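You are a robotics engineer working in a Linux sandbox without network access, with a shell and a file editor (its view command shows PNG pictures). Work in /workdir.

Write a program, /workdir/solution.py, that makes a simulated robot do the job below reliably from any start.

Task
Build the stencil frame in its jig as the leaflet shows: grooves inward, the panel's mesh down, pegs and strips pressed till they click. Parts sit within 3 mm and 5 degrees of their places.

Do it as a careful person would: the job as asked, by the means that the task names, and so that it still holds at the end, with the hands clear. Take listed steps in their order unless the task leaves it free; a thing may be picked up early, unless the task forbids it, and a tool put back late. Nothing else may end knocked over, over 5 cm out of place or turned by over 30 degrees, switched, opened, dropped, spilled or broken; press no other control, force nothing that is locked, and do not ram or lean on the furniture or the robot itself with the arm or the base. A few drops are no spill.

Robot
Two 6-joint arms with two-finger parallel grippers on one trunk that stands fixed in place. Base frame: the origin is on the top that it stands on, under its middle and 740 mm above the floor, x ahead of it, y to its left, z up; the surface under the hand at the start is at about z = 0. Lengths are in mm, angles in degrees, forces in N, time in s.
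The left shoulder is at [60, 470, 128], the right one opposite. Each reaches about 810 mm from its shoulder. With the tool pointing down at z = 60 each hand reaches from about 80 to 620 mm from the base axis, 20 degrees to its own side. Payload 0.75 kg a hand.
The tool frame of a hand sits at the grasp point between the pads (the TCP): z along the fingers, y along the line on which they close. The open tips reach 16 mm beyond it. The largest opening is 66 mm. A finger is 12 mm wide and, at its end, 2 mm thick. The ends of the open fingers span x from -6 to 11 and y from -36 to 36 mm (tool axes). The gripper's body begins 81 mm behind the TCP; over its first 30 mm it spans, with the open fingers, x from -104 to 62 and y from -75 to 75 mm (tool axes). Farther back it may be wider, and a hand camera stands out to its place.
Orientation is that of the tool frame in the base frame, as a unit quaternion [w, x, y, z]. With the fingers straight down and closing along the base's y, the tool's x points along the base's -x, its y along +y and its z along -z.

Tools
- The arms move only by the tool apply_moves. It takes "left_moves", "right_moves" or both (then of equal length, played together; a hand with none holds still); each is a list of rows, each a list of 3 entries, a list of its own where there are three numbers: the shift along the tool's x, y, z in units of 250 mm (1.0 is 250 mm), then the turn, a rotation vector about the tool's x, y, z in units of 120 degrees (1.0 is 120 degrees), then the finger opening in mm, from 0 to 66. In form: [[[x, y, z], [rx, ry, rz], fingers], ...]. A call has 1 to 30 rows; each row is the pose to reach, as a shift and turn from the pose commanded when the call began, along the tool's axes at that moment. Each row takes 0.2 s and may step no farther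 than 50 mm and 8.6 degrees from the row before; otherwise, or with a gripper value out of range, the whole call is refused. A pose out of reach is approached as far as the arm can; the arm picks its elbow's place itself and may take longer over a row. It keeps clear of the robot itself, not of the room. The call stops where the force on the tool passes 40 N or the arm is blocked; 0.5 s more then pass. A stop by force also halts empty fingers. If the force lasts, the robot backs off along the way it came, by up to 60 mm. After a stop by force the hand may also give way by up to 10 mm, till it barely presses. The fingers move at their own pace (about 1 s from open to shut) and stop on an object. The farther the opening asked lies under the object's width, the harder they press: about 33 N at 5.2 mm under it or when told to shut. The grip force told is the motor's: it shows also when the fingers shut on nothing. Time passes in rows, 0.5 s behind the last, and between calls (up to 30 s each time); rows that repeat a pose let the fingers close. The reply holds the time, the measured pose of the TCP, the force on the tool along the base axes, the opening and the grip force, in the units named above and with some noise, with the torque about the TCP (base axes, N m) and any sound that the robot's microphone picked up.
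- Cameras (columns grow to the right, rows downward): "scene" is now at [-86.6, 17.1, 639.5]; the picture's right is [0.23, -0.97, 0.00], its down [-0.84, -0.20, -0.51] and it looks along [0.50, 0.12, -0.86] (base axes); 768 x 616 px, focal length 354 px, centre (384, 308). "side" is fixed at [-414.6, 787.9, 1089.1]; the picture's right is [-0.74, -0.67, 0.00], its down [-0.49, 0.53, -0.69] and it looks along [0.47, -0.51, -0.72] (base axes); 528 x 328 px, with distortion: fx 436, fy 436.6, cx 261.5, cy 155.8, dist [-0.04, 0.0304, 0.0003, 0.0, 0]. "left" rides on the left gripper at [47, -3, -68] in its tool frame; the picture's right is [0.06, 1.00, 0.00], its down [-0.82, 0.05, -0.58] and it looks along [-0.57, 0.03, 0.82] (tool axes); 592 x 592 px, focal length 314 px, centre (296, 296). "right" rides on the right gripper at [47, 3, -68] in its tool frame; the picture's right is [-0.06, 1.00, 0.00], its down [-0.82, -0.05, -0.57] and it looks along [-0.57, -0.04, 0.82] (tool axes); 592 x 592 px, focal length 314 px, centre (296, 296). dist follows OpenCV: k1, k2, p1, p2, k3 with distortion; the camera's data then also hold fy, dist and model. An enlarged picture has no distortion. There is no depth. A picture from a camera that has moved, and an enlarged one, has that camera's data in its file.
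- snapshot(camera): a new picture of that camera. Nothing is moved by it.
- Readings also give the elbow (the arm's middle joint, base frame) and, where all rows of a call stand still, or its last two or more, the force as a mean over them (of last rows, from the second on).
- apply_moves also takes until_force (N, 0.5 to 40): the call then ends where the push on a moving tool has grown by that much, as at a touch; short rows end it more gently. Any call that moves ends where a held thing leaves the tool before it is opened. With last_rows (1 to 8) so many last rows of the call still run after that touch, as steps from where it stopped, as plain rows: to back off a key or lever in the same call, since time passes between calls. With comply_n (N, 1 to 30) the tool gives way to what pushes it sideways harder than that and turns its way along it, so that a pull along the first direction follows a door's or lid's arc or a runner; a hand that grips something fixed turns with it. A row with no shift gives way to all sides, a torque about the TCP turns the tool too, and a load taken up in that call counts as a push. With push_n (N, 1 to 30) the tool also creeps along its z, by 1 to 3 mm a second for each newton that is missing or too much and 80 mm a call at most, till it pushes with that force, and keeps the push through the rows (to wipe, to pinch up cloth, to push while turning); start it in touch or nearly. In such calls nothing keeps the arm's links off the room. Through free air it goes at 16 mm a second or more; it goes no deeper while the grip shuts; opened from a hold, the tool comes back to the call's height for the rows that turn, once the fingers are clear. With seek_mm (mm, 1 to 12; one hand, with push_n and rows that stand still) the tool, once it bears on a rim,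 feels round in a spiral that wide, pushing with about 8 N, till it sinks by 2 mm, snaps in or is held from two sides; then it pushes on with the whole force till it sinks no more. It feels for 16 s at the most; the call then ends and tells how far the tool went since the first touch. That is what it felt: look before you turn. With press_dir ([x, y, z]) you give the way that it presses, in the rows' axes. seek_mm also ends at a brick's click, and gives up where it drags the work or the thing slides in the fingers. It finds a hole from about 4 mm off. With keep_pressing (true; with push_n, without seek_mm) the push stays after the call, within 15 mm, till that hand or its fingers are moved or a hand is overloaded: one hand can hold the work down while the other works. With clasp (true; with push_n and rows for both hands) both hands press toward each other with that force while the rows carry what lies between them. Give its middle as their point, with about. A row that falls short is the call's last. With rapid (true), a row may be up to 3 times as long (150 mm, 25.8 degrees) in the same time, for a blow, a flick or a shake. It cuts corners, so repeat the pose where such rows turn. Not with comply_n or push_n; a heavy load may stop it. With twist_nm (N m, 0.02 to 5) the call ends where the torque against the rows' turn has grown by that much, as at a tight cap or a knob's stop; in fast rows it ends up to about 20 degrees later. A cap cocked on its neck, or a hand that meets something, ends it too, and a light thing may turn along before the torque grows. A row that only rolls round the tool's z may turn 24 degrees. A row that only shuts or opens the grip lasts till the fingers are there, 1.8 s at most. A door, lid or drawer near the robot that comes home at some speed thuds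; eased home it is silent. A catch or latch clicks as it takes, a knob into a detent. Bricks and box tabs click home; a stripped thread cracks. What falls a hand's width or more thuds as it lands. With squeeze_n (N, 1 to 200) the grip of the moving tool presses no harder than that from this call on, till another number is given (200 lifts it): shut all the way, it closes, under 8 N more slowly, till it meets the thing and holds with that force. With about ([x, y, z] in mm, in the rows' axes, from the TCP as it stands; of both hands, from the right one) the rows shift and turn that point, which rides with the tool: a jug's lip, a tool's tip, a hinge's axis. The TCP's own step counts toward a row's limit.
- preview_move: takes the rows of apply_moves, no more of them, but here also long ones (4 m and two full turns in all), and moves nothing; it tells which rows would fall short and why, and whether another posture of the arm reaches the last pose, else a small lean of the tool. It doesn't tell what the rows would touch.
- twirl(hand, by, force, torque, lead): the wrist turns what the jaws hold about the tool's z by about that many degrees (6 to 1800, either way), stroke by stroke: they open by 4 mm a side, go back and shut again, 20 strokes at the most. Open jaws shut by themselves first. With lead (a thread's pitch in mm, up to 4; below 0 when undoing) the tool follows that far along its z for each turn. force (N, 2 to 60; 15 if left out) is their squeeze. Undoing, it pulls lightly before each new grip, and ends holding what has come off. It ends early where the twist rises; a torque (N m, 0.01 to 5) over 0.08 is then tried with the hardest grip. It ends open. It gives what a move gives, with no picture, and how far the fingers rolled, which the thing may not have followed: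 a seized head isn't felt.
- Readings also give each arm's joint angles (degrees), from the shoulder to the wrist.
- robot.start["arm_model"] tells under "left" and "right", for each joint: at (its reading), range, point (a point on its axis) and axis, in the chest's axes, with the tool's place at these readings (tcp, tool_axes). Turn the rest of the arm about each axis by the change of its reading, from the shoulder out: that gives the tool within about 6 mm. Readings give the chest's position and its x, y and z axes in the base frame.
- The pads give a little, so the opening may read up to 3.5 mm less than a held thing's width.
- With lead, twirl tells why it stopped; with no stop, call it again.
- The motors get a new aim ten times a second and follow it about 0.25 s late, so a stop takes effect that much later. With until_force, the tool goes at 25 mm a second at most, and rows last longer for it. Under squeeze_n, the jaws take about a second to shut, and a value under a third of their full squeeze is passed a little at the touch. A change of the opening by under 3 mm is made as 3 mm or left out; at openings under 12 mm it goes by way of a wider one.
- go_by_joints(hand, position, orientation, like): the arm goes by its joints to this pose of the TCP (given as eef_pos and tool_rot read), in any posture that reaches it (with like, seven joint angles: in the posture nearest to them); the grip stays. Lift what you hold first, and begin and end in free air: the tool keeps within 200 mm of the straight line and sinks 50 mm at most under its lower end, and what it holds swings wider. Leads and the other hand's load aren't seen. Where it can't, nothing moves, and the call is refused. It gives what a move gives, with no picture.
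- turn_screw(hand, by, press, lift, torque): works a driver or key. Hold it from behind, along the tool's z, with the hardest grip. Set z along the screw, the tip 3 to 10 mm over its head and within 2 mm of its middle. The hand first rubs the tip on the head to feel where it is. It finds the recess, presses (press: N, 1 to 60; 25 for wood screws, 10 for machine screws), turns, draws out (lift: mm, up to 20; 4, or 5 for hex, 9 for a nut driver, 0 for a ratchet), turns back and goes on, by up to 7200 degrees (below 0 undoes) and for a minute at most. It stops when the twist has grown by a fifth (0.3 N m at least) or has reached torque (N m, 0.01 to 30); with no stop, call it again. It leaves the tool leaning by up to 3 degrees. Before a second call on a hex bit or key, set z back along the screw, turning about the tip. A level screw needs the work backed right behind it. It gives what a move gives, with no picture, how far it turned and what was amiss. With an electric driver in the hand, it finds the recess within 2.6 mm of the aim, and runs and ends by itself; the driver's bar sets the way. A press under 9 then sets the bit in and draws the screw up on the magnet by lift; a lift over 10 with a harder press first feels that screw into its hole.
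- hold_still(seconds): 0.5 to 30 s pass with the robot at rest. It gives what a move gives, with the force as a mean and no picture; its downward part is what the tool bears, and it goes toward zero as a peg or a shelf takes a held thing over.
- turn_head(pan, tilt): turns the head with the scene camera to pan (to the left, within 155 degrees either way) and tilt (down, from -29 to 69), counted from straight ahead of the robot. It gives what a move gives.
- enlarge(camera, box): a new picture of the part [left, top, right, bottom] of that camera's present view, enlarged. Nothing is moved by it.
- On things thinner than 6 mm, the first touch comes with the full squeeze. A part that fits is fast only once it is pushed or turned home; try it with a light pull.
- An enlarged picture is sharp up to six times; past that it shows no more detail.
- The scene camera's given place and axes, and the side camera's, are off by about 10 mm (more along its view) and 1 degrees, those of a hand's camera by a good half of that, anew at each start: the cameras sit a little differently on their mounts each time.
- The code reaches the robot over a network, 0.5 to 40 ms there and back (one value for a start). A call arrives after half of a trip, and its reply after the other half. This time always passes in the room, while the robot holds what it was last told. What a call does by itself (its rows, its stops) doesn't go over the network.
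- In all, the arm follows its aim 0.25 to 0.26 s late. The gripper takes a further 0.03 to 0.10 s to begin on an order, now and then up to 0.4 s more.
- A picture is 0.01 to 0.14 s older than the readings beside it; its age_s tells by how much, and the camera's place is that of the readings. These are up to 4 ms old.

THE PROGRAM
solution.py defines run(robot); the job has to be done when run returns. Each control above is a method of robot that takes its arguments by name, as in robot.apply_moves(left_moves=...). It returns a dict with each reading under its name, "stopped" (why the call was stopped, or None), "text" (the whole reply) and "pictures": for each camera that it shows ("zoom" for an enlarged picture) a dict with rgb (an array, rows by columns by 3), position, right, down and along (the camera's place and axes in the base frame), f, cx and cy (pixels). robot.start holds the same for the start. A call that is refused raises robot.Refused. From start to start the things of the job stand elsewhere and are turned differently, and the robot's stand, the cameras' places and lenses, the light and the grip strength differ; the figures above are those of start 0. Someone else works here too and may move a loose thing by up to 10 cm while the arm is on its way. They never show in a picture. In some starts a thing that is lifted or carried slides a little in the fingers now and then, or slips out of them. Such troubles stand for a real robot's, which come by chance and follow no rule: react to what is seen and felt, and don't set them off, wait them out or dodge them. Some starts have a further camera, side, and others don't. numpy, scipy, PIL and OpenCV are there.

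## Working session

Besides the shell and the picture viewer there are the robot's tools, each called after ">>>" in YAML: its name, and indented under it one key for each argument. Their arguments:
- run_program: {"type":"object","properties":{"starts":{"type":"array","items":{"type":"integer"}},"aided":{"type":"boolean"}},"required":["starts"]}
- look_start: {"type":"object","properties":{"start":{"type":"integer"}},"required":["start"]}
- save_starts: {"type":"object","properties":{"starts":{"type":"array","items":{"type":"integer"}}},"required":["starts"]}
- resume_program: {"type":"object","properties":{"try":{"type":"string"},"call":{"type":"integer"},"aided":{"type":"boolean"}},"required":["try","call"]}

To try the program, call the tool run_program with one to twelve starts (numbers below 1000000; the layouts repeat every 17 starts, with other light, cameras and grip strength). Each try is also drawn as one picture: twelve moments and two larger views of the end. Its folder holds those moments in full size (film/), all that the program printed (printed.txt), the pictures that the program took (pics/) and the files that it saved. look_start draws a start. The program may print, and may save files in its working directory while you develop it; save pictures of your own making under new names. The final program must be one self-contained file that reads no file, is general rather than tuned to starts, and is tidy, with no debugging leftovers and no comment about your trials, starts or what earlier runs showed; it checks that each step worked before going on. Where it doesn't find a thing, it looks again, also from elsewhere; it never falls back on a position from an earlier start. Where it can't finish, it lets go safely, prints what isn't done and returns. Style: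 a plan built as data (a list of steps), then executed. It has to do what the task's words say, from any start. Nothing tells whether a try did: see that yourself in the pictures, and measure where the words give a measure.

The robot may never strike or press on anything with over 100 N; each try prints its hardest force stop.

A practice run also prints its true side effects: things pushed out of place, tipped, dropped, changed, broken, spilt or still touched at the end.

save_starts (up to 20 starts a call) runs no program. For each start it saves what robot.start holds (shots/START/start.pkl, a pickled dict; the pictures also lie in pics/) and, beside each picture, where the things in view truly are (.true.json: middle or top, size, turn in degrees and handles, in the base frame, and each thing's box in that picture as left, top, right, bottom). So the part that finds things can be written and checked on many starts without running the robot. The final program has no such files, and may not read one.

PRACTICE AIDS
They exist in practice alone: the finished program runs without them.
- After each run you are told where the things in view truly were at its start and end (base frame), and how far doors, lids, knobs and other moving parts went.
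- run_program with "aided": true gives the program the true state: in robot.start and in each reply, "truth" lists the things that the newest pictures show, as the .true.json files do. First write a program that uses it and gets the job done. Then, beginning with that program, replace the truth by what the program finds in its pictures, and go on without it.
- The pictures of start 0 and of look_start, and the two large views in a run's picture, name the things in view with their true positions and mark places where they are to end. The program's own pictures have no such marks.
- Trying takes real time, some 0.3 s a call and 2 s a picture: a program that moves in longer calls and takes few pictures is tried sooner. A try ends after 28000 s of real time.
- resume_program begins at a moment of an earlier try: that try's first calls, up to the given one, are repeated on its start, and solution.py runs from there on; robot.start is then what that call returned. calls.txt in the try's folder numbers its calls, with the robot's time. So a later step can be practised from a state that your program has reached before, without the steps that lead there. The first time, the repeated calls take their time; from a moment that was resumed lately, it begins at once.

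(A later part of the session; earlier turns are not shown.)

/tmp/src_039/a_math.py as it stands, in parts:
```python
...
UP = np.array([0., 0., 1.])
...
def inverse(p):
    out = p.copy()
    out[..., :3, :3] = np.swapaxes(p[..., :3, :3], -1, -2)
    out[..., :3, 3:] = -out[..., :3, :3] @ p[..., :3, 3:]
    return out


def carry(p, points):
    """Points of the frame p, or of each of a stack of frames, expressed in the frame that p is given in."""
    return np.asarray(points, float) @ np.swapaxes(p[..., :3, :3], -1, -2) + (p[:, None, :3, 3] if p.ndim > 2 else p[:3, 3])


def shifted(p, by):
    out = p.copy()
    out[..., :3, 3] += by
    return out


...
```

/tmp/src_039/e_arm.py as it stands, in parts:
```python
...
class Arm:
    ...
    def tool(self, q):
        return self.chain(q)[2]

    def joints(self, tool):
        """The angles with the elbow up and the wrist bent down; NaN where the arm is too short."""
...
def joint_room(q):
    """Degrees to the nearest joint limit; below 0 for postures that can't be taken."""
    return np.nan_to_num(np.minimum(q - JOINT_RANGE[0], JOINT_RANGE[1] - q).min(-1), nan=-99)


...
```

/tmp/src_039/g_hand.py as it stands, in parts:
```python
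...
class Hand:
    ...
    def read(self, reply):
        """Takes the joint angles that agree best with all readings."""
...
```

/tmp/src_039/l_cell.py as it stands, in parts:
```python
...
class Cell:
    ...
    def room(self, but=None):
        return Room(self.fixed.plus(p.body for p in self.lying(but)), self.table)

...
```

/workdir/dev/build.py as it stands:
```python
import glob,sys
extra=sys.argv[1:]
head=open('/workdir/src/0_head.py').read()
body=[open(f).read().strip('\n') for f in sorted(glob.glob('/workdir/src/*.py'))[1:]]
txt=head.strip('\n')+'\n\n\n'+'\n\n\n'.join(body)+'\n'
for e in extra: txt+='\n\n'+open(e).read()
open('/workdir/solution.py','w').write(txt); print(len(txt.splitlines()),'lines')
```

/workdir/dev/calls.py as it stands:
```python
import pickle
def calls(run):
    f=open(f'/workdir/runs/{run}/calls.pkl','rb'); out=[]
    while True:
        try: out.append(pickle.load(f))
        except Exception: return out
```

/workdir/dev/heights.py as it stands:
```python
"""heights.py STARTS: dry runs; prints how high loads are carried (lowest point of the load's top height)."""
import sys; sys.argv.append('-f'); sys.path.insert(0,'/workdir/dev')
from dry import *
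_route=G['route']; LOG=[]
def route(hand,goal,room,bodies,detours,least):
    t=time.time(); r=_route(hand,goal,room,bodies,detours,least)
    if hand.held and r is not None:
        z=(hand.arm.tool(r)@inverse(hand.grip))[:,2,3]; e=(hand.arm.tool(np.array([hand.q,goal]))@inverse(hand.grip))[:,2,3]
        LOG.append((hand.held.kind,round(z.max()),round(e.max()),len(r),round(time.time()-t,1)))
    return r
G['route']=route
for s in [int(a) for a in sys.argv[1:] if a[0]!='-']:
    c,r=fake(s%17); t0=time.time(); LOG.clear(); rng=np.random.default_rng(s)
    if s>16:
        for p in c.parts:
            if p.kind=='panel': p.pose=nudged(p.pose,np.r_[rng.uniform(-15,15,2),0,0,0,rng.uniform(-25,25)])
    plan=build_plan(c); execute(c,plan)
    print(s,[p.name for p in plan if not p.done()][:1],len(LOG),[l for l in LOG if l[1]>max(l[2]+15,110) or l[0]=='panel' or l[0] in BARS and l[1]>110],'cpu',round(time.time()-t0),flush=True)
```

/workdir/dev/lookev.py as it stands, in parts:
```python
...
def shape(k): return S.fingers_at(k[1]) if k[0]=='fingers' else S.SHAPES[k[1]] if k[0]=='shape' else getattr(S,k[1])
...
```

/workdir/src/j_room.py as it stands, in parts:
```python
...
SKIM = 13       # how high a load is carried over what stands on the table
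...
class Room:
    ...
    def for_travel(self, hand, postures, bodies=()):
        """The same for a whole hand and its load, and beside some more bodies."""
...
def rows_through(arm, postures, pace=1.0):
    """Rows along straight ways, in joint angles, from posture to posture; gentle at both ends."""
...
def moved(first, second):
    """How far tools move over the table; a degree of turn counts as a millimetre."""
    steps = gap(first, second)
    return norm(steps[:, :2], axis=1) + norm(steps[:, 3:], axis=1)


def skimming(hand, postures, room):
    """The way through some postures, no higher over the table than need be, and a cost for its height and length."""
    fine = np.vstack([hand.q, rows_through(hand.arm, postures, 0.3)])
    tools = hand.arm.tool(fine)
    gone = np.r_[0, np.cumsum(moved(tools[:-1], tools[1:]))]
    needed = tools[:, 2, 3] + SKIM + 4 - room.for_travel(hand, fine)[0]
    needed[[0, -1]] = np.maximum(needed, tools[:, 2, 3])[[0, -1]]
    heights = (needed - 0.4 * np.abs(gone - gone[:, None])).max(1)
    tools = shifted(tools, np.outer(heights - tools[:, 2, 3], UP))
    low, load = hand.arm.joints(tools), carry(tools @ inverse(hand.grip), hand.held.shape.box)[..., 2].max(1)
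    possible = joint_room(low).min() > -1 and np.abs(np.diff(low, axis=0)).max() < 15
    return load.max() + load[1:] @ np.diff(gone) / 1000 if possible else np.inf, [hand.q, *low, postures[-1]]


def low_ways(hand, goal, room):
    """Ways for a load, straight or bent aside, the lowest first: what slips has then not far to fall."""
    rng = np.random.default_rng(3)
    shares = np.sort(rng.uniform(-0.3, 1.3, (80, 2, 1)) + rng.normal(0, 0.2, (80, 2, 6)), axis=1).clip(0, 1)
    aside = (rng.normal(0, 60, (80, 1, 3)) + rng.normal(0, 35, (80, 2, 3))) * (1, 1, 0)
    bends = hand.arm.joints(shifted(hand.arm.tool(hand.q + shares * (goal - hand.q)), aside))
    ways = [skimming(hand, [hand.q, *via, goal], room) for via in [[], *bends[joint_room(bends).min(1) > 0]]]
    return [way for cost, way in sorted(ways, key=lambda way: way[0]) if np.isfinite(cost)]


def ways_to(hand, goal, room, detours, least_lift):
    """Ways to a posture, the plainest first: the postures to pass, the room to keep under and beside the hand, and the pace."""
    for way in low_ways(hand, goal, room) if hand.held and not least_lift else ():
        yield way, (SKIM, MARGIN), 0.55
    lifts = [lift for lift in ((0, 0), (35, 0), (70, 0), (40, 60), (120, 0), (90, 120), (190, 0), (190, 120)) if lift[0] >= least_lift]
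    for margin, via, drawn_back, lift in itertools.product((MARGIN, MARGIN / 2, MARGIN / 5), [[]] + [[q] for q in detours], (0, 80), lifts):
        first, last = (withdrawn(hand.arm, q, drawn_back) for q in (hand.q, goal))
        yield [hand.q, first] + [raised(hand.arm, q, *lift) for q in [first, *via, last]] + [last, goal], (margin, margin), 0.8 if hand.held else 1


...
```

```bash
cd /workdir && python3 - <<'E'
import sys; sys.path.insert(0,'dev')
s=open('src/j_room.py').read()
a=s.index('def skimming('); b=s.index('def ways_to(')
new='''def skimming(hand, postures, room):
    """The way through some postures that is no higher over the table than need be, after a cost for its height and length."""
    fine = np.vstack([hand.q, rows_through(hand.arm, postures, 0.3)])
    tools = hand.arm.tool(fine)
    gone = np.r_[0, np.cumsum(moved(tools[:-1], tools[1:]))]
    needed = tools[:, 2, 3] + SKIM + 4 - room.for_travel(hand, fine)[0]
    heights = (needed - 0.4 * np.abs(gone - gone[:, None])).max(1)
    heights = np.maximum(heights, np.interp(gone, gone[[0, -1]] + (0, 1e-6), tools[[0, -1], 2, 3]))
    tools = shifted(tools, np.outer(heights - tools[:, 2, 3], UP))
    low, load = hand.arm.joints(tools), carry(tools @ inverse(hand.grip), hand.held.shape.box)[..., 2].max(1)
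    possible = joint_room(low).min() > -1 and np.abs(low - fine).max() < 60 and np.abs(np.diff(low, axis=0)).max() < 15
    cost = load.max() + load[1:] @ np.diff(gone) / 1000 + 5 * len(postures)
    return cost if possible else np.inf, [hand.q, *low, postures[-1]]


def low_ways(hand, goal, room, count=150):
    """Ways for a load, straight or bent aside, the lowest first: if it slips, it has not far to fall."""
    rng = np.random.default_rng(3)
    shares = np.sort(rng.uniform(-0.3, 1.3, (count, 2, 1)) + rng.normal(0, 0.2, (count, 2, 6)), axis=1).clip(0, 1)
    aside = (rng.normal(0, 60, (count, 1, 3)) + rng.normal(0, 35, (count, 2, 3))) * rng.uniform(0.3, 1.7, (count, 1, 1)) * (1, 1, 0)
    bends = hand.arm.joints(shifted(hand.arm.tool(hand.q + shares * (goal - hand.q)), aside))
    ways = [skimming(hand, [hand.q, *via, goal], room) for via in [[], *bends[joint_room(bends).min(1) > 0]]]
    return [way for cost, way in sorted(ways, key=lambda way: way[0]) if np.isfinite(cost)]


'''
open('src/j_room.py','w').write(s[:a]+new+s[b:])
E
export OMP_NUM_THREADS=1; (python3 dev/heights.py 17 18 20 22 23 24 40 57 > /tmp/h1.txt 2>&1 &  python3 dev/heights.py 30 31 32 33 49 50 66 67 > /tmp/h2.txt 2>&1; wait); cat /tmp/h1.txt /tmp/h2.txt | cut -c1-330 | head -24
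```

```text
17 [] 21 [('panel', 102, 73, 65, 2.6)] cpu 36
18 [] 22 [('panel', 102, 73, 26, 1.2)] cpu 38
20 [] 20 [('panel', 102, 73, 28, 1.1)] cpu 34
22 [] 18 [('panel', 102, 73, 28, 0.9)] cpu 28
seat peg 4: a peg cannot be brought to its place
TROUBLE seat peg 4 a peg cannot be brought to its place 189 [('fit_part', 305), ('bring', 285)]
23 [] 20 [('panel', 104, 73, 24, 0.9)] cpu 38
24 [] 21 [('panel', 102, 73, 34, 1.3)] cpu 33
seat peg 4: a peg cannot be brought to its place
TROUBLE seat peg 4 a peg cannot be brought to its place 189 [('fit_part', 305), ('bring', 285)]
40 [] 20 [('panel', 111, 73, 24, 0.8)] cpu 36
seat peg 4: a peg cannot be brought to its place
TROUBLE seat peg 4 a peg cannot be brought to its place 189 [('fit_part', 305), ('bring', 285)]
57 [] 20 [('panel', 108, 73, 23, 0.7)] cpu 42
30 [] 22 [('panel', 102, 73, 24, 0.9)] cpu 35
31 [] 20 [('panel', 102, 73, 64, 2.1)] cpu 34
32 [] 20 [('panel', 108, 73, 43, 1.5)] cpu 38
33 [] 20 [('long bar', 137, 67, 62, 0.9), ('panel', 108, 73, 45, 1.4)] cpu 39
49 [] 20 [('panel', 108, 73, 43, 1.5)] cpu 34
50 [] 20 [('long bar', 137, 67, 62, 0.8), ('panel', 108, 73, 83, 2.0)] cpu 36
66 [] 20 [('panel', 107, 73, 41, 1.8)] cpu 40
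67 [] 20 [('long bar', 137, 67, 62, 1.1), ('panel', 109, 73, 83, 2.8)] cpu 42
```

```bash
cd /workdir && python3 dev/build.py exp/log.py && cat dev/ends.py | head -20; cat exp/chaos.py | head -40; cat exp/resume.py | head -40
```

```text
2937 lines
"""ends.py PREFIX: last true place of the jig, the board and the panel in aided runs."""
import sys,glob; sys.path.insert(0,'/workdir/dev')
from calls import calls
for d in sorted(glob.glob(f'/workdir/runs/{sys.argv[1]}*')):
    run=d.split('/')[-1]; last={}
    try: C=calls(run)
    except Exception: continue
    for n,k,r in C:
        if isinstance(r,dict):
            for t in r.get('truth') or []:
                if any(w in t['name'] for w in ('jig','board','panel')): last[t['name']]=(t['centre'][:2],t['yaw'])
    print(run,last)
_CH = np.random.default_rng(); _DOOM = {}; _TRAVEL = [False]; _DROPS = [0]
_ODDS = {'long bar': .15, 'short bar': .15, 'peg': .3, 'panel': .25, 'strip': .22}
_travel0, _follow0 = Cell.travel, Hand.follow
def _travel(cell, hand, goal, rest=0):
    _TRAVEL[0] = True
    try: return _travel0(cell, hand, goal, rest)
    finally: _TRAVEL[0] = False
def _follow(hand, path, rest=0):
    if hand.held and _TRAVEL[0] and len(path) > 1:
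        if hand.held not in _DOOM: _DOOM[hand.held] = _CH.random() < _ODDS[hand.held.kind] and _DROPS[0] < 4
        if _DOOM[hand.held] and _CH.random() < .75:
            _DOOM[hand.held] = False; _DROPS[0] += 1
            _follow0(hand, path[:_CH.integers(1, len(path) + 1)])
            part, hand.held = hand.held, None
            say('CHAOS', part.kind, (hand.tool @ inverse(hand.grip))[:3, 3], hand.robot.n)
            hand.set_fingers(hand.width + 14, 2); hand.set_fingers(0, 0); hand.held = part
            raise Trouble(f'the {part.kind} has slipped in the fingers')
    return _follow0(hand, path, rest)
Cell.travel, Hand.follow = _travel, _follow
_survey0 = Cell.survey
def _survey(cell, view):
    if not cell.parts:
        names = {'long frame bar': 'long bar', 'short frame bar': 'short bar', 'stencil panel': 'panel', 'corner peg': 'peg', 'locking strip': 'strip'}
        truth = cell.robot.snapshot(camera='scene')['truth']
        y0 = Y0
        for t in truth:
            kind = names.get(t['name'])
            for i, at in enumerate(PLACES.get(kind, ())):
                if norm(at[:3, 3] - (y0 - t['centre'][1], t['centre'][0] - 370, t['centre'][2])) < 4:
                    p = Part(kind, at); p.place, p.home = i, kind in SMALL; cell.parts.append(p)
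    _survey0(cell, view)
Cell.survey = _survey
_plan0 = build_plan
def build_plan(cell):
    plan = _plan0(cell)
    return plan[:[s.name for s in plan].index(UNTIL) + 1]
UNTIL = 'press peg 4 till it clicks'
```

>>> run_program:
  starts: [193,194,198,200,202,203,205,207]
  aided: true

```text
start 193: the program ran to its end; ended at 1277 s after 746 calls; force stops 0; side effects: none; picture: runs/042_start193/film.png
truly, at the start (base frame, mm): long frame bar middle [102.0, 177.0, 10.0], turned -99.0 degrees; short frame bar middle [448.0, -415.0, 19.0], turned -90.0 degrees; long frame bar middle [299.0, 245.0, 19.0], turned 102.0 degrees; short frame bar middle [581.0, -426.0, 15.0], turned 140.0 degrees; stencil panel middle [503.0, 212.0, 19.0], turned -90.0 degrees; corner peg middle [144.0, -265.0, 8.0], turned -25.0 degrees; corner peg middle [210.0, -424.0, 18.0], turned 169.0 degrees; corner peg middle [326.0, -306.0, 18.0], turned -51.0 degrees; corner peg middle [194.0, -494.0, 15.0], turned -67.0 degrees; locking strip middle [138.0, -350.0, 9.0], turned -33.0 degrees; locking strip middle [200.0, -588.0, 9.0], turned -1.0 degrees; locking strip middle [275.0, -495.0, 17.0], turned -78.0 degrees; locking strip middle [275.0, -376.0, 17.0], turned -97.0 degrees; locking strip middle [389.0, -355.0, 21.0], turned -90.0 degrees; locking strip middle [327.0, -529.0, 17.0], turned 93.0 degrees; frame parts board middle [370.0, -120.0, 12.0], turned -90.0 degrees
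truly, at the end (base frame, mm): long frame bar middle [454.0, -120.0, 33.0], turned 90.0 degrees; short frame bar middle [371.0, -234.0, 33.0], turned 0.0 degrees; long frame bar middle [287.0, -121.0, 33.0], turned -90.0 degrees; short frame bar middle [370.0, -8.0, 33.0], turned -180.0 degrees; stencil panel middle [372.0, -121.0, 33.0], turned -90.0 degrees; corner peg middle [287.0, -234.0, 41.0], turned 123.0 degrees; corner peg middle [453.0, -7.0, 40.0], turned -99.0 degrees; corner peg middle [287.0, -8.0, 41.0], turned 177.0 degrees; corner peg middle [454.0, -233.0, 40.0], turned -152.0 degrees; locking strip middle [370.0, -229.0, 44.0], turned 0.0 degrees; locking strip middle [292.0, -166.0, 44.0], turned 90.0 degrees; locking strip middle [370.0, -13.0, 44.0], turned -180.0 degrees; locking strip middle [449.0, -75.0, 44.0], turned -90.0 degrees; locking strip middle [449.0, -165.0, 44.0], turned 90.0 degrees; locking strip middle [292.0, -76.0, 44.0], turned -90.0 degrees
seat short bar 2: a short bar is no longer where it was
seat peg 4: a peg cannot be brought to its place
The frame is built.

start 194: the program ran to its end; ended at 1248 s after 730 calls; force stops 0; side effects: none; picture: runs/042_start194/film.png
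truly, at the start (base frame, mm): long frame bar middle [199.0, 389.0, 18.0], turned -98.0 degrees; short frame bar middle [448.0, -215.0, 19.0], turned -90.0 degrees; long frame bar middle [299.0, 380.0, 19.0], turned -90.0 degrees; short frame bar middle [582.0, -228.0, 15.0], turned 137.0 degrees; stencil panel middle [457.0, 473.0, 19.0], turned -165.0 degrees; corner peg middle [138.0, -144.0, 9.0], turned -116.0 degrees; corner peg middle [406.0, -364.0, 12.0], turned -89.0 degrees; corner peg middle [260.0, -351.0, 18.0], turned -144.0 degrees; corner peg middle [273.0, -293.0, 18.0], turned -40.0 degrees; locking strip middle [295.0, -155.0, 21.0], turned -90.0 degrees; locking strip middle [324.0, -381.0, 14.0], turned 64.0 degrees; locking strip middle [170.0, -260.0, 8.0], turned -142.0 degrees; locking strip middle [342.0, -275.0, 21.0], turned -90.0 degrees; locking strip middle [389.0, -155.0, 21.0], turned -90.0 degrees; locking strip middle [184.0, -386.0, 9.0], turned -37.0 degrees; frame jig middle [370.0, 80.0, 21.0], turned -90.0 degrees
truly, at the end (base frame, mm): long frame bar middle [452.0, 79.0, 33.0], turned 90.0 degrees; short frame bar middle [369.0, -34.0, 33.0], turned 0.0 degrees; long frame bar middle [286.0, 79.0, 33.0], turned -90.0 degrees; short frame bar middle [369.0, 193.0, 33.0], turned -180.0 degrees; stencil panel middle [370.0, 80.0, 33.0], turned 90.0 degrees; corner peg middle [286.0, 192.0, 40.0], turned 89.0 degrees; corner peg middle [452.0, 192.0, 40.0], turned 91.0 degrees; corner peg middle [452.0, -34.0, 40.0], turned -81.0 degrees; corner peg middle [286.0, -34.0, 40.0], turned -126.0 degrees; locking strip middle [447.0, 124.0, 44.0], turned 90.0 degrees; locking strip middle [447.0, 34.0, 44.0], turned -90.0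 degrees; locking strip middle [369.0, -29.0, 44.0], turned -180.0 degrees; locking strip middle [291.0, 34.0, 44.0], turned 90.0 degrees; locking strip middle [291.0, 124.0, 44.0], turned 90.0 degrees; locking strip middle [369.0, 188.0, 44.0], turned 180.0 degrees
The frame is built.

start 198: the program ran to its end; ended at 1316 s after 799 calls; force stops 0; side effects: none; picture: runs/042_start198/film.png
truly, at the start (base frame, mm): long frame bar middle [222.0, 404.0, 19.0], turned -90.0 degrees; short frame bar middle [448.0, -215.0, 19.0], turned -90.0 degrees; long frame bar middle [299.0, 380.0, 19.0], turned -90.0 degrees; short frame bar middle [510.0, -215.0, 19.0], turned -90.0 degrees; stencil panel middle [490.0, 461.0, 19.0], turned 152.0 degrees; corner peg middle [175.0, -105.0, 9.0], turned -3.0 degrees; corner peg middle [190.0, -340.0, 9.0], turned 105.0 degrees; corner peg middle [178.0, -282.0, 9.0], turned 173.0 degrees; corner peg middle [226.0, -381.0, 8.0], turned -46.0 degrees; locking strip middle [149.0, -114.0, 9.0], turned -58.0 degrees; locking strip middle [341.0, -216.0, 18.0], turned -180.0 degrees; locking strip middle [315.0, -103.0, 17.0], turned 8.0 degrees; locking strip middle [289.0, -389.0, 9.0], turned 146.0 degrees; locking strip middle [580.0, -182.0, 9.0], turned 126.0 degrees; locking strip middle [396.0, -347.0, 18.0], turned 89.0 degrees; frame jig middle [370.0, 80.0, 21.0], turned -90.0 degrees
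truly, at the end (base frame, mm): long frame bar middle [453.0, 80.0, 33.0], turned 90.0 degrees; short frame bar middle [371.0, 193.0, 33.0], turned -180.0 degrees; long frame bar middle [287.0, 79.0, 33.0], turned -90.0 degrees; short frame bar middle [369.0, -34.0, 33.0], turned 0.0 degrees; stencil panel middle [370.0, 78.0, 33.0], turned 90.0 degrees; corner peg middle [288.0, 193.0, 40.0], turned -71.0 degrees; corner peg middle [453.0, -33.0, 40.0], turned -91.0 degrees; corner peg middle [453.0, 193.0, 40.0], turned -100.0 degrees; corner peg middle [286.0, -33.0, 40.0], turned -143.0 degrees; locking strip middle [292.0, 124.0, 44.0], turned -91.0 degrees; locking strip middle [448.0, 35.0, 44.0], turned 90.0 degrees; locking strip middle [448.0, 125.0, 44.0], turned -91.0 degrees; locking strip middle [369.0, -29.0, 44.0], turned -180.0 degrees; locking strip middle [371.0, 188.0, 44.0], turned -180.0 degrees; locking strip middle [292.0, 34.0, 44.0], turned 89.0 degrees
seat short bar 1: a short bar is no longer where it was
seat panel 1: the panel has slipped in the fingers
The frame is built.

start 200: the program ran to its end; ended at 1245 s after 724 calls; force stops 0; side effects: none; picture: runs/042_start200/film.png
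truly, at the start (base frame, mm): long frame bar middle [235.0, 480.0, 19.0], turned -90.0 degrees; short frame bar middle [448.0, -115.0, 19.0], turned -90.0 degrees; long frame bar middle [299.0, 480.0, 19.0], turned -90.0 degrees; short frame bar middle [510.0, -115.0, 19.0], turned -90.0 degrees; stencil panel middle [539.0, 493.0, 19.0], turned 168.0 degrees; corner peg middle [150.0, -11.0, 9.0], turned 45.0 degrees; corner peg middle [188.0, -97.0, 9.0], turned -176.0 degrees; corner peg middle [394.0, -282.0, 8.0], turned -125.0 degrees; corner peg middle [570.0, -133.0, 15.0], turned -20.0 degrees; locking strip middle [295.0, -55.0, 21.0], turned -90.0 degrees; locking strip middle [138.0, -156.0, 9.0], turned 44.0 degrees; locking strip middle [194.0, -174.0, 8.0], turned 96.0 degrees; locking strip middle [157.0, -250.0, 9.0], turned -177.0 degrees; locking strip middle [321.0, -286.0, 8.0], turned 151.0 degrees; locking strip middle [389.0, -175.0, 21.0], turned -90.0 degrees; frame jig middle [370.0, 180.0, 21.0], turned -90.0 degrees
truly, at the end (base frame, mm): long frame bar middle [287.0, 179.0, 33.0], turned -90.0 degrees; short frame bar middle [370.0, 66.0, 33.0], turned 0.0 degrees; long frame bar middle [453.0, 180.0, 33.0], turned 90.0 degrees; short frame bar middle [369.0, 293.0, 33.0], turned -180.0 degrees; stencil panel middle [371.0, 178.0, 33.0], turned 90.0 degrees; corner peg middle [286.0, 66.0, 40.0], turned 60.0 degrees; corner peg middle [287.0, 292.0, 40.0], turned 106.0 degrees; corner peg middle [453.0, 67.0, 40.0], turned -171.0 degrees; corner peg middle [453.0, 293.0, 40.0], turned 20.0 degrees; locking strip middle [448.0, 135.0, 44.0], turned 90.0 degrees; locking strip middle [292.0, 134.0, 44.0], turned 90.0 degrees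; locking strip middle [292.0, 224.0, 44.0], turned 91.0 degrees; locking strip middle [370.0, 71.0, 44.0], turned -180.0 degrees; locking strip middle [369.0, 288.0, 44.0], turned 1.0 degrees; locking strip middle [448.0, 225.0, 44.0], turned -90.0 degrees
The frame is built.

start 202: the program ran to its end; ended at 1242 s after 747 calls; force stops 0; side effects: none; picture: runs/042_start202/film.png
truly, at the start (base frame, mm): long frame bar middle [174.0, 241.0, 16.0], turned -71.0 degrees; short frame bar middle [448.0, -415.0, 19.0], turned -90.0 degrees; long frame bar middle [299.0, 180.0, 19.0], turned -90.0 degrees; short frame bar middle [510.0, -415.0, 19.0], turned -90.0 degrees; stencil panel middle [487.0, 229.0, 19.0], turned 47.0 degrees; corner peg middle [142.0, -291.0, 9.0], turned 134.0 degrees; corner peg middle [551.0, -399.0, 9.0], turned 4.0 degrees; corner peg middle [374.0, -415.0, 18.0], turned -86.0 degrees; corner peg middle [267.0, -523.0, 18.0], turned -178.0 degrees; locking strip middle [295.0, -355.0, 21.0], turned -90.0 degrees; locking strip middle [373.0, -558.0, 18.0], turned -155.0 degrees; locking strip middle [576.0, -459.0, 9.0], turned -2.0 degrees; locking strip middle [248.0, -595.0, 8.0], turned -78.0 degrees; locking strip middle [376.0, -320.0, 20.0], turned 62.0 degrees; locking strip middle [368.0, -476.0, 17.0], turned 87.0 degrees; frame parts board middle [370.0, -120.0, 12.0], turned -90.0 degrees
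truly, at the end (base frame, mm): long frame bar middle [451.0, -119.0, 33.0], turned 90.0 degrees; short frame bar middle [369.0, -6.0, 33.0], turned -180.0 degrees; long frame bar middle [286.0, -119.0, 33.0], turned -90.0 degrees; short frame bar middle [369.0, -233.0, 33.0], turned 0.0 degrees; stencil panel middle [368.0, -119.0, 33.0], turned -90.0 degrees; corner peg middle [286.0, -232.0, 40.0], turned 166.0 degrees; corner peg middle [451.0, -232.0, 40.0], turned 99.0 degrees; corner peg middle [286.0, -6.0, 40.0], turned -145.0 degrees; corner peg middle [451.0, -6.0, 41.0], turned -20.0 degrees; locking strip middle [291.0, -164.0, 44.0], turned -90.0 degrees; locking strip middle [291.0, -74.0, 44.0], turned -90.0 degrees; locking strip middle [446.0, -164.0, 44.0], turned -90.0 degrees; locking strip middle [446.0, -74.0, 44.0], turned 90.0 degrees; locking strip middle [368.0, -228.0, 44.0], turned 1.0 degrees; locking strip middle [369.0, -11.0, 44.0], turned 180.0 degrees
The frame is built.

start 203: the program ran to its end; ended at 1815 s after 1085 calls; force stops 2, the hardest at 46 N; side effects: frame jig was pushed out of place; picture: runs/042_start203/film.png
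truly, at the start (base frame, mm): long frame bar middle [141.0, 209.0, 16.0], turned -24.0 degrees; short frame bar middle [448.0, -415.0, 19.0], turned -90.0 degrees; long frame bar middle [299.0, 180.0, 19.0], turned -90.0 degrees; short frame bar middle [516.0, -462.0, 19.0], turned -86.0 degrees; stencil panel middle [468.0, 251.0, 19.0], turned 30.0 degrees; corner peg middle [211.0, -296.0, 18.0], turned -13.0 degrees; corner peg middle [368.0, -472.0, 18.0], turned 175.0 degrees; corner peg middle [187.0, -338.0, 9.0], turned -84.0 degrees; corner peg middle [277.0, -454.0, 18.0], turned 175.0 degrees; locking strip middle [295.0, -355.0, 21.0], turned -90.0 degrees; locking strip middle [308.0, -520.0, 17.0], turned -3.0 degrees; locking strip middle [307.0, -591.0, 8.0], turned 36.0 degrees; locking strip middle [426.0, -558.0, 18.0], turned 152.0 degrees; locking strip middle [357.0, -413.0, 21.0], turned -151.0 degrees; locking strip middle [594.0, -398.0, 9.0], turned 81.0 degrees; frame parts board middle [370.0, -120.0, 12.0], turned -90.0 degrees
truly, at the end (base frame, mm): long frame bar middle [306.0, 117.0, 33.0], turned -100.0 degrees; short frame bar middle [369.0, -8.0, 33.0], turned -10.0 degrees; long frame bar middle [470.0, 89.0, 33.0], turned 80.0 degrees; short frame bar middle [408.0, 215.0, 33.0], turned 170.0 degrees; stencil panel middle [343.0, 126.0, 53.0], turned 97.0 degrees; corner peg middle [326.0, 229.0, 41.0], turned 72.0 degrees; corner peg middle [287.0, 6.0, 41.0], turned -74.0 degrees; corner peg middle [490.0, 201.0, 40.0], turned 129.0 degrees; corner peg middle [450.0, -22.0, 41.0], turned -126.0 degrees; locking strip middle [295.0, -354.0, 21.0], turned -90.0 degrees; locking strip middle [308.0, -519.0, 17.0],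 turned -3.0 degrees; locking strip middle [307.0, -591.0, 8.0], turned 36.0 degrees; locking strip middle [426.0, -557.0, 18.0], turned 152.0 degrees; locking strip middle [357.0, -412.0, 21.0], turned -151.0 degrees; locking strip middle [594.0, -398.0, 9.0], turned 81.0 degrees
seat peg 4: the fingers missed a peg
seat peg 4: the fingers missed a peg
seat peg 4: a peg cannot be brought to its place
seat panel 1: the panel is not in the fingers as it should be
seat panel 1: the panel has slipped in the fingers
seat panel 1: the jig is not where it was
seat panel 1: the panel has slipped in the fingers
seat panel 1: the jig is not where it was
seat panel 1: the jig is not where it was
seat panel 1: a panel is no longer where it was
seat panel 1: the panel has slipped in the fingers
seat panel 1: the jig is not where it was
seat panel 1: the jig is not where it was
seat panel 1: the jig is not where it was
seat panel 1: the jig is not where it was
seat panel 1: something is in the way of the fingers
seat panel 1: the panel has slipped in the fingers
Not done: seat panel 1; seat strip 1; press strip 1 till it clicks; seat strip 2; press strip 2 till it clicks; seat strip 3; press strip 3 till it clicks; seat strip 4; press strip 4 till it clicks; seat strip 5; press strip 5 till it clicks; seat strip 6; press strip 6 till it clicks; clear the hands and look the frame over; centre the frame in the jig

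start 205: the program ran to its end; ended at 1346 s after 798 calls; force stops 0; side effects: none; picture: runs/042_start205/film.png
truly, at the start (base frame, mm): long frame bar middle [239.0, 458.0, 19.0], turned -85.0 degrees; short frame bar middle [448.0, -215.0, 19.0], turned -90.0 degrees; long frame bar middle [299.0, 380.0, 19.0], turned -90.0 degrees; short frame bar middle [581.0, -224.0, 15.0], turned 22.0 degrees; stencil panel middle [518.0, 430.0, 19.0], turned 80.0 degrees; corner peg middle [269.0, -129.0, 18.0], turned -43.0 degrees; corner peg middle [192.0, -283.0, 9.0], turned 162.0 degrees; corner peg middle [363.0, -300.0, 18.0], turned -23.0 degrees; corner peg middle [166.0, -363.0, 9.0], turned -22.0 degrees; locking strip middle [134.0, -151.0, 9.0], turned -11.0 degrees; locking strip middle [295.0, -275.0, 21.0], turned -90.0 degrees; locking strip middle [365.0, -125.0, 18.0], turned -86.0 degrees; locking strip middle [305.0, -390.0, 8.0], turned 124.0 degrees; locking strip middle [392.0, -370.0, 15.0], turned 46.0 degrees; locking strip middle [168.0, -251.0, 9.0], turned -89.0 degrees; frame jig middle [370.0, 80.0, 21.0], turned -90.0 degrees
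truly, at the end (base frame, mm): long frame bar middle [453.0, 79.0, 33.0], turned 90.0 degrees; short frame bar middle [370.0, -34.0, 33.0], turned 0.0 degrees; long frame bar middle [287.0, 80.0, 33.0], turned -90.0 degrees; short frame bar middle [370.0, 193.0, 33.0], turned 180.0 degrees; stencil panel middle [369.0, 80.0, 33.0], turned 90.0 degrees; corner peg middle [287.0, 193.0, 40.0], turned 96.0 degrees; corner peg middle [286.0, -33.0, 40.0], turned -19.0 degrees; corner peg middle [453.0, 192.0, 41.0], turned 100.0 degrees; corner peg middle [452.0, -34.0, 41.0], turned -13.0 degrees; locking strip middle [448.0, 124.0, 44.0], turned 90.0 degrees; locking strip middle [370.0, -29.0, 44.0], turned 0.0 degrees; locking strip middle [292.0, 125.0, 44.0], turned 90.0 degrees; locking strip middle [370.0, 188.0, 44.0], turned 180.0 degrees; locking strip middle [448.0, 34.0, 44.0], turned -91.0 degrees; locking strip middle [292.0, 35.0, 44.0], turned -90.0 degrees
The frame is built.

start 207: the program ran to its end; ended at 1549 s after 997 calls; force stops 1, the hardest at 40 N; side effects: none; picture: runs/042_start207/film.png
truly, at the start (base frame, mm): long frame bar middle [136.0, 291.0, 16.0], turned -160.0 degrees; short frame bar middle [448.0, -265.0, 19.0], turned -90.0 degrees; long frame bar middle [299.0, 330.0, 19.0], turned -90.0 degrees; short frame bar middle [510.0, -265.0, 19.0], turned -90.0 degrees; stencil panel middle [476.0, 333.0, 19.0], turned -3.0 degrees; corner peg middle [201.0, -110.0, 12.0], turned -167.0 degrees; corner peg middle [469.0, -398.0, 18.0], turned 150.0 degrees; corner peg middle [271.0, -450.0, 9.0], turned -92.0 degrees; corner peg middle [236.0, -427.0, 15.0], turned -13.0 degrees; locking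 strip middle [295.0, -205.0, 21.0], turned -90.0 degrees; locking strip middle [340.0, -442.0, 8.0], turned 133.0 degrees; locking strip middle [158.0, -235.0, 9.0], turned 25.0 degrees; locking strip middle [342.0, -325.0, 21.0], turned -90.0 degrees; locking strip middle [576.0, -248.0, 9.0], turned 91.0 degrees; locking strip middle [158.0, -358.0, 9.0], turned 9.0 degrees; frame jig middle [370.0, 30.0, 21.0], turned -90.0 degrees
truly, at the end (base frame, mm): long frame bar middle [452.0, 30.0, 33.0], turned 90.0 degrees; short frame bar middle [368.0, 143.0, 33.0], turned -180.0 degrees; long frame bar middle [286.0, 30.0, 33.0], turned -90.0 degrees; short frame bar middle [369.0, -83.0, 33.0], turned 0.0 degrees; stencil panel middle [370.0, 30.0, 33.0], turned 90.0 degrees; corner peg middle [286.0, -83.0, 40.0], turned -154.0 degrees; corner peg middle [451.0, 143.0, 40.0], turned 80.0 degrees; corner peg middle [452.0, -83.0, 41.0], turned -97.0 degrees; corner peg middle [286.0, 143.0, 40.0], turned 40.0 degrees; locking strip middle [369.0, -78.0, 44.0], turned 0.0 degrees; locking strip middle [447.0, 75.0, 44.0], turned 90.0 degrees; locking strip middle [291.0, 75.0, 44.0], turned 90.0 degrees; locking strip middle [291.0, -15.0, 44.0], turned 90.0 degrees; locking strip middle [368.0, 138.0, 44.0], turned 0.0 degrees; locking strip middle [447.0, -15.0, 44.0], turned -90.0 degrees
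press peg 4 till it clicks: a peg has not clicked
seat panel 1: a panel will not go in
seat strip 4: a strip is no longer where it was
The frame is built.
```

```bash
cd /workdir
n=$(grep -n "STEP seat panel 1" runs/042_start203/out.txt | head -1 | cut -d: -f1); sed -n "$n,+62p" runs/042_start203/out.txt | grep -v "there strip" | cut -c1-210
```

```text
STEP seat panel 1 588 955.8 456
  pick panel [-371.13   97.66   18.54] tilt 0.16 cost 4.75 [('left', 10.5, 24.5, 15)]
    lying panel [-0.95 -0.39  0.34  0.08 -0.23  0.  ] 0.89 #56@591
    reach 0.45 [-0.17  0.04 -0.45 -0.43  0.04  0.24]
    close 10.5 10.1 33.4
    fit [-0.86  0.19 -2.21 -2.83 -0.1  -0.37] [(149, 0.89)] cam 0.0 rest 0 0.0 #57@596
  plan left inf 6.71 0 [('left', 10.1, 16), ('right', 10.5, 0)]
    fit [ 0.35 -0.2   0.01 -0.82 -0.11 -0.4 ] [(150, 0.84), (220, 0.82)] cam 0.22 rest 0 0.0 #58@601
    reach 0.79 [ 0.25 -0.7  -0.79  0.15  0.12 -0.16]
    close 10.5 10.1 32.9
    fit [ 0.13 -0.55 -1.47  4.36 -0.54 -0.59] [(185, 0.24), (220, 0.27)] cam 0.54 rest 0 0.0 #59@609
    fit [-4.42  0.75 -2.86 -0.34  0.64 -2.2 ] [(178, 0.42), (220, 0.23)] cam 1.27 rest 0 0.0 #60@609
    fit [ 3.31  0.09 -5.32  0.77 -0.91 -2.44] [(192, 0.33), (220, 0.26)] cam 0.38 rest 0 0.0 #61@609
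    fit [-3.09  0.4  -1.45  2.59  2.48 -1.6 ] [(180, 0.43), (220, 0.36)] cam 1.33 rest 0 0.0 #62@609
    fit [ 2.86  0.64  2.51  0.37 -0.98 -2.  ] [(193, 0.28), (219, 0.22)] cam 0.74 rest 0 0.0 #63@609
    fit [-0.06 -0.01 -0.9   2.21  3.58 -1.31] [(167, 0.88), (220, 0.88)] cam 0.12 rest 0 0.0 #64@609
  plan right 5.41 -2.59 0 [('right', 10.1, 18)]
    helper 159.01
    fit [ 0.17 -0.14  0.33  0.29  1.87 -0.01] [(169, 0.89), (220, 0.86)] cam 0.6 rest 554 0.88 #65@617
    bars []
    hover 0.92 [0.13 0.41 0.28 0.51 0.39 0.32]
    enter -3.19 [ 0.31  0.3  12.31  0.17  0.21  0.1 ] [0.25 0.33]
    fit [ 0.03 -0.04  0.05  1.69  3.05 -0.42] [(168, 0.89), (220, 0.88)] cam 0.64 rest 508 0.87 #66@623
    level 6.06
    fit [ 0.1  -0.01 -0.13  1.4   2.37 -0.87] [(169, 0.9), (220, 0.87)] cam 0.94 rest 563 0.92 #67@626
    bars []
    hover 1.26 [ 0.54  0.53 -1.3   0.18  0.25  0.05]
    enter -1.72 [ 0.23  0.57 13.78 -0.08  0.64 -0.24] [0.1  0.55]
    fit [-0.73 -0.   -0.53  0.73  3.43 -0.42] [(156, 0.71), (220, 0.5)] cam 0.41 rest 529 0.92 #68@634
    fit [-0.   -0.03 -0.25  0.09  4.5  -0.1 ] [(149, 0.89), (220, 0.84)] cam 0.68 rest 579 0.91 #69@634
    level 5.6
    fit [ 0.31 -0.07 -0.04  1.75  2.99 -1.03] [(153, 0.78), (220, 0.87)] cam 0.7 rest 598 0.89 #70@637
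    bars []
    hover 0.79 [ 0.24  0.41  0.59 -0.26  0.1  -0.08]
    enter -3.13 [-0.53 -0.48 12.37 -1.06  0.07 -0.31] [-0.58 -0.65]
    fit [-0.07 -0.03  0.02  0.93  4.07 -0.15] [(145, 0.91), (220, 0.85)] cam 0.87 rest 474 0.9 #71@643
    level 6.17
    fit [ 0.3   0.14 -0.42  1.47  2.26 -1.1 ] [(155, 0.45), (220, 0.81)] cam 0.91 rest 528 0.9 #72@646
    bars []
    hover 0.8 [-0.29  0.39  0.92 -0.14 -0.06  0.17]
    enter -1.77 [-1.21  0.12 13.73 -0.87  0.21  0.  ] [-1.28 -0.05]
    fit [ 1.18 -0.28  0.27 -0.16  0.33 -0.84] [(158, 0.44), (220, 0.48)] cam 0.57 rest 439 0.87 #73@653
    fit [ 1.96 -0.5   0.91  0.23  2.76 -0.68] [(169, 0.48), (220, 0.59)] cam 0.74 rest 495 0.86 #74@653
    fit [-1.87 -0.66 -2.82 -0.41  2.65 -0.35] [(168, 0.46), (220, 0.59)] cam 0.58 rest 473 0.86 #75@653
    fit [-0.28 -0.04  0.07  0.4  -1.29 -0.14] [(156, 0.85), (220, 0.85)] cam 0.65 rest 513 0.85 #76@653
    level 5.78
    fit [ 0.54 -0.2   1.33 -0.98  1.37  0.44] [(154, 0.31), (220, 0.56)] cam 0.88 rest 487 0.9 #77@656
    fit [-0.21  0.05  0.88 -0.88  1.59  0.08] [(146, 0.3), (220, 0.54)] cam 0.92 rest 482 0.9 #78@656
    fit [-1.47 -0.51 -3.56  1.48  1.13 -1.78] [(178, 0.54), (220, 0.66)] cam 0.97 rest 519 0.9 #79@656
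    fit [ 0.05 -0.05 -0.33  2.01 -3.39 -1.93] [(157, 0.87), (220, 0.84)] cam 0.9 rest 546 0.91 #80@656
    bars []
    TURNED
  plan right inf 6.68 0 [('right', 10.1, 48), ('left', 10.5, 15)]
    fit [-0.07 -0.04  1.52  0.35  0.96  0.52] [(170, 0.16), (216, 0.11)] cam 0.56 rest 0 0.0 #81@664
    fit [-0.81  0.4   2.79  0.4   4.02 -1.15] [(190, 0.16), (220, 0.11)] cam 0.87 rest 0 0.0 #82@664
    fit [-2.01  0.25  3.63 -1.36  2.59 -2.11] [(220, 0.18), (220, 0.19)] cam 1.07 rest 0 0.0 #83@664
    fit [-4.05  0.31  4.44 -1.09  0.85 -2.76] [(154, 0.16), (220, 0.24)] cam 0.58 rest 0 0.0 #84@664
    fit [ 0.49 -0.23  7.1  -1.87  2.13  1.14] [(176, 0.21), (219, 0.09)] cam 0.21 rest 0 0.0 #85@664
    fit [ 5.55 -0.15  4.83 -4.07  0.22  3.67] [(177, 0.17), (220, 0.32)] cam 0.14 rest 0 0.0 #86@664
    fit [ 0.57  0.75 -0.59  3.35  0.33  0.46] [(195, 0.21), (209, 0.08)] cam 0.45 rest 0 0.0 #87@664
    fit [-1.81  0.29  3.58  1.93  2.07 -1.66] [(9, 0.05), (220, 0.2)] cam 0.43 rest 0 0.0 #88@664
    fit [-0.02 -0.36  1.87 -2.04  3.73  1.28] [(201, 0.23), (172, 0.11)] cam 0.47 rest 0 0.0 #89@664
TROUBLE seat panel 1 the panel is not in the fingers as it should be 664 [('fit_part', 2722), ('bring', 2697), ('hand_over', 2522), ('watch_held', 2325)]
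```

View /workdir/runs/042_start203/film.png

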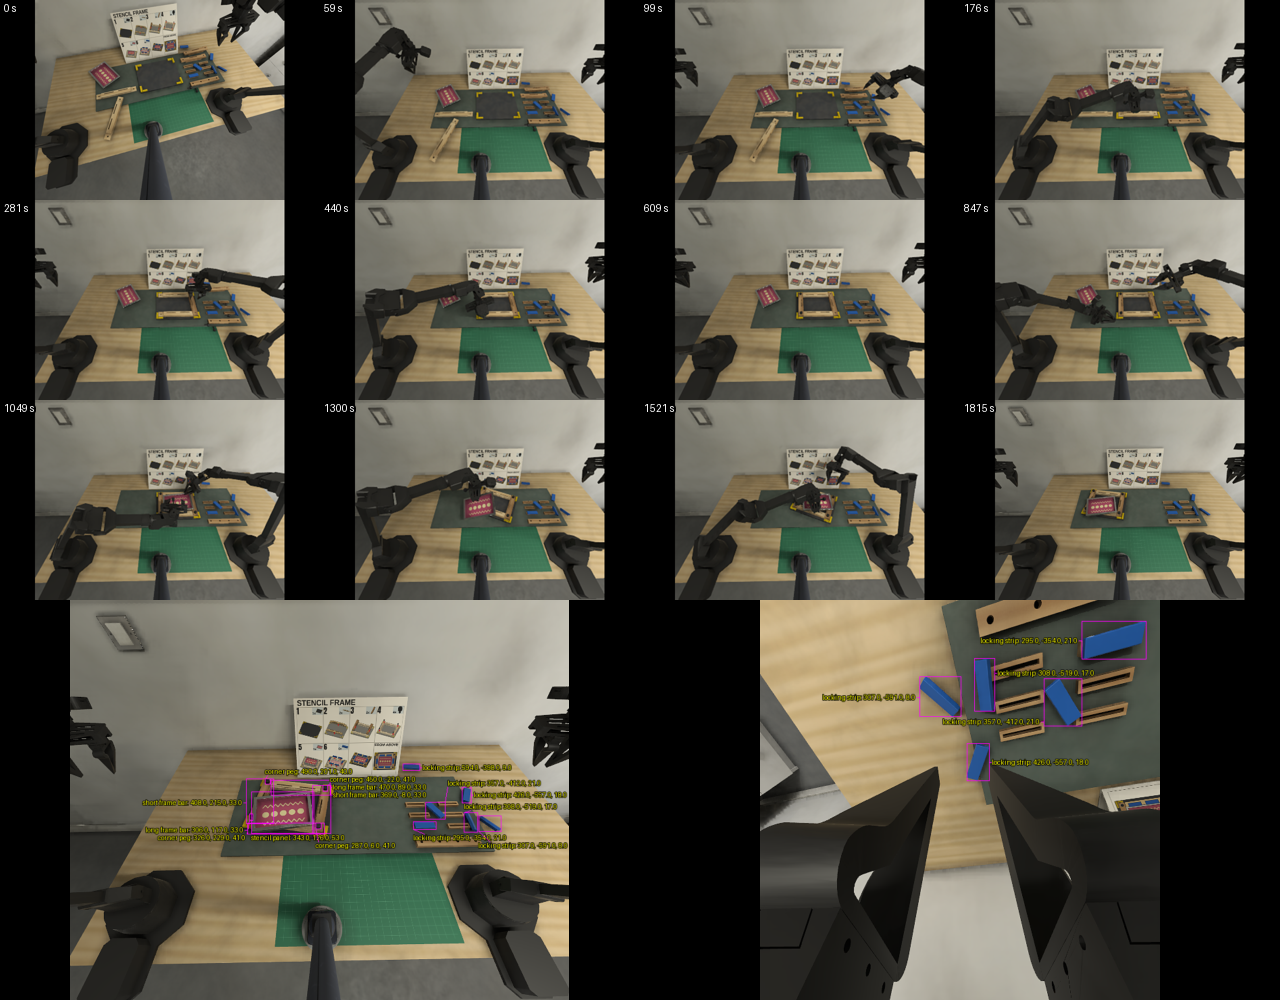

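```bash
cd /workdir && n=$(grep -n "not in the fingers as it should" runs/042_start203/out.txt | head -1 | cut -d: -f1); sed -n "$n,\$p" runs/042_start203/out.txt | grep -v "there strip\|  fit \|survey\|bars \[\]" | cut -c1-190 | head -42
```

```text
TROUBLE seat panel 1 the panel is not in the fingers as it should be 664 [('fit_part', 2722), ('bring', 2697), ('hand_over', 2522), ('watch_held', 2325)]
  set down panel [-271.51  -16.18   20.5 ] [-0.  0.  1.]
    slid 27 0.21 [ -1.04 -15.55 -22.43]
    slid 1 0.81 [-0.03 -0.14  0.  ]
    there panel None 0.07 [ -9.38  23.59 -33.73  -0.35  -1.19   1.59]
STEP seat panel 1 679 1097.3 597
  pick panel [-268.42  -81.9    30.57] tilt 11.47 cost 4.85 [('left', 10.5, 24.5, 19)]
    lying panel [-0.83 -0.47  0.81 -0.07 -0.11  0.08] 0.97 #99@681
    reach 0.18 [-0.06  0.17 -0.11 -0.01 -0.07 -0.09]
    close 10.5 10.1 33.0
  plan left 3.78 -4.22 0 [('left', 10.1, 15)]
  STOP 689 stopped in row 6 (left hand): the held thing left the tool; the commanded pose is now the measu
TROUBLE seat panel 1 the panel has slipped in the fingers 689 [('fit_part', 2722), ('bring', 2699), ('seat', 2610), ('travel', 1844), ('follow', 886), ('send', 875)]
    slid 27 0.17 [-15.52   1.17 -17.52]
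    slid 1 0.82 [ 0.01 -0.12  0.  ]
STEP seat panel 1 698 1122.4 597
  pick panel [-218.17  -73.4    31.76] tilt 12.11 cost 4.57 [('right', 10.5, 24.5, 19)]
    lying panel [-0.16 -0.09  0.23  0.    0.04  0.02] 0.91 #101@701
    reach 2.01 [-1.49  1.35  1.3  -0.96 -0.05 -0.21]
    close 10.5 10.1 32.9
TROUBLE seat panel 1 the jig is not where it was 714 [('fit_part', 2717), ('pick_up', 2511), ('watch_held', 2327), ('check_jig', 2312)]
  set down panel [-255.11  -21.04   20.5 ] [-0.  0.  1.]
  STOP 719 stopped in row 3 (right hand): the force on the tool passed its limit at 40 N (the readings are
    slid 27 0.18 [-15.64   0.9  -17.55]
    slid 1 0.83 [-0.02 -0.12  0.  ]
    there panel None 0.37 [ -1.34   4.63 -11.02   1.44 -10.55   1.51]
STEP seat panel 1 732 1173.7 597
  pick panel [-257.24  -23.46   30.23] tilt 10.36 cost 4.83 [('left', 10.5, 24.5, 18)]
    lying panel [-1.11 -0.   -0.24 -0.1   0.06  0.05] 0.97 #104@734
    reach 0.53 [ 0.43  0.3   0.25 -0.94  0.02 -0.71]
    close 10.5 10.1 33.0
  plan left 3.66 -4.34 0 [('left', 10.1, 16)]
  STOP 745 stopped in row 10 (left hand): the held thing left the tool; the commanded pose is now the meas
TROUBLE seat panel 1 the panel has slipped in the fingers 745 [('fit_part', 2722), ('bring', 2699), ('seat', 2610), ('travel', 1844), ('follow', 886), ('send', 875)]
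    slid 27 0.16 [-15.33   1.17 -17.61]
    slid 1 0.83 [-0.01 -0.14  0.  ]
STEP seat panel 1 754 1203.6 597
    slid 27 0.16 [-15.39   1.08 -17.56]
    slid 1 0.83 [-0.02 -0.14  0.  ]
  around [-112.49   62.26   10.  ] 1
  examine panel [-184.17   23.1    49.98] [ 0.57 -0.18  1.15  0.1  -0.5   0.17] [0.0, 0.75] #106@764
  pick panel [-183.6    22.92   51.13] tilt 18.5 cost 5.04 [('left', 10.5, 24.5, 19)]
```

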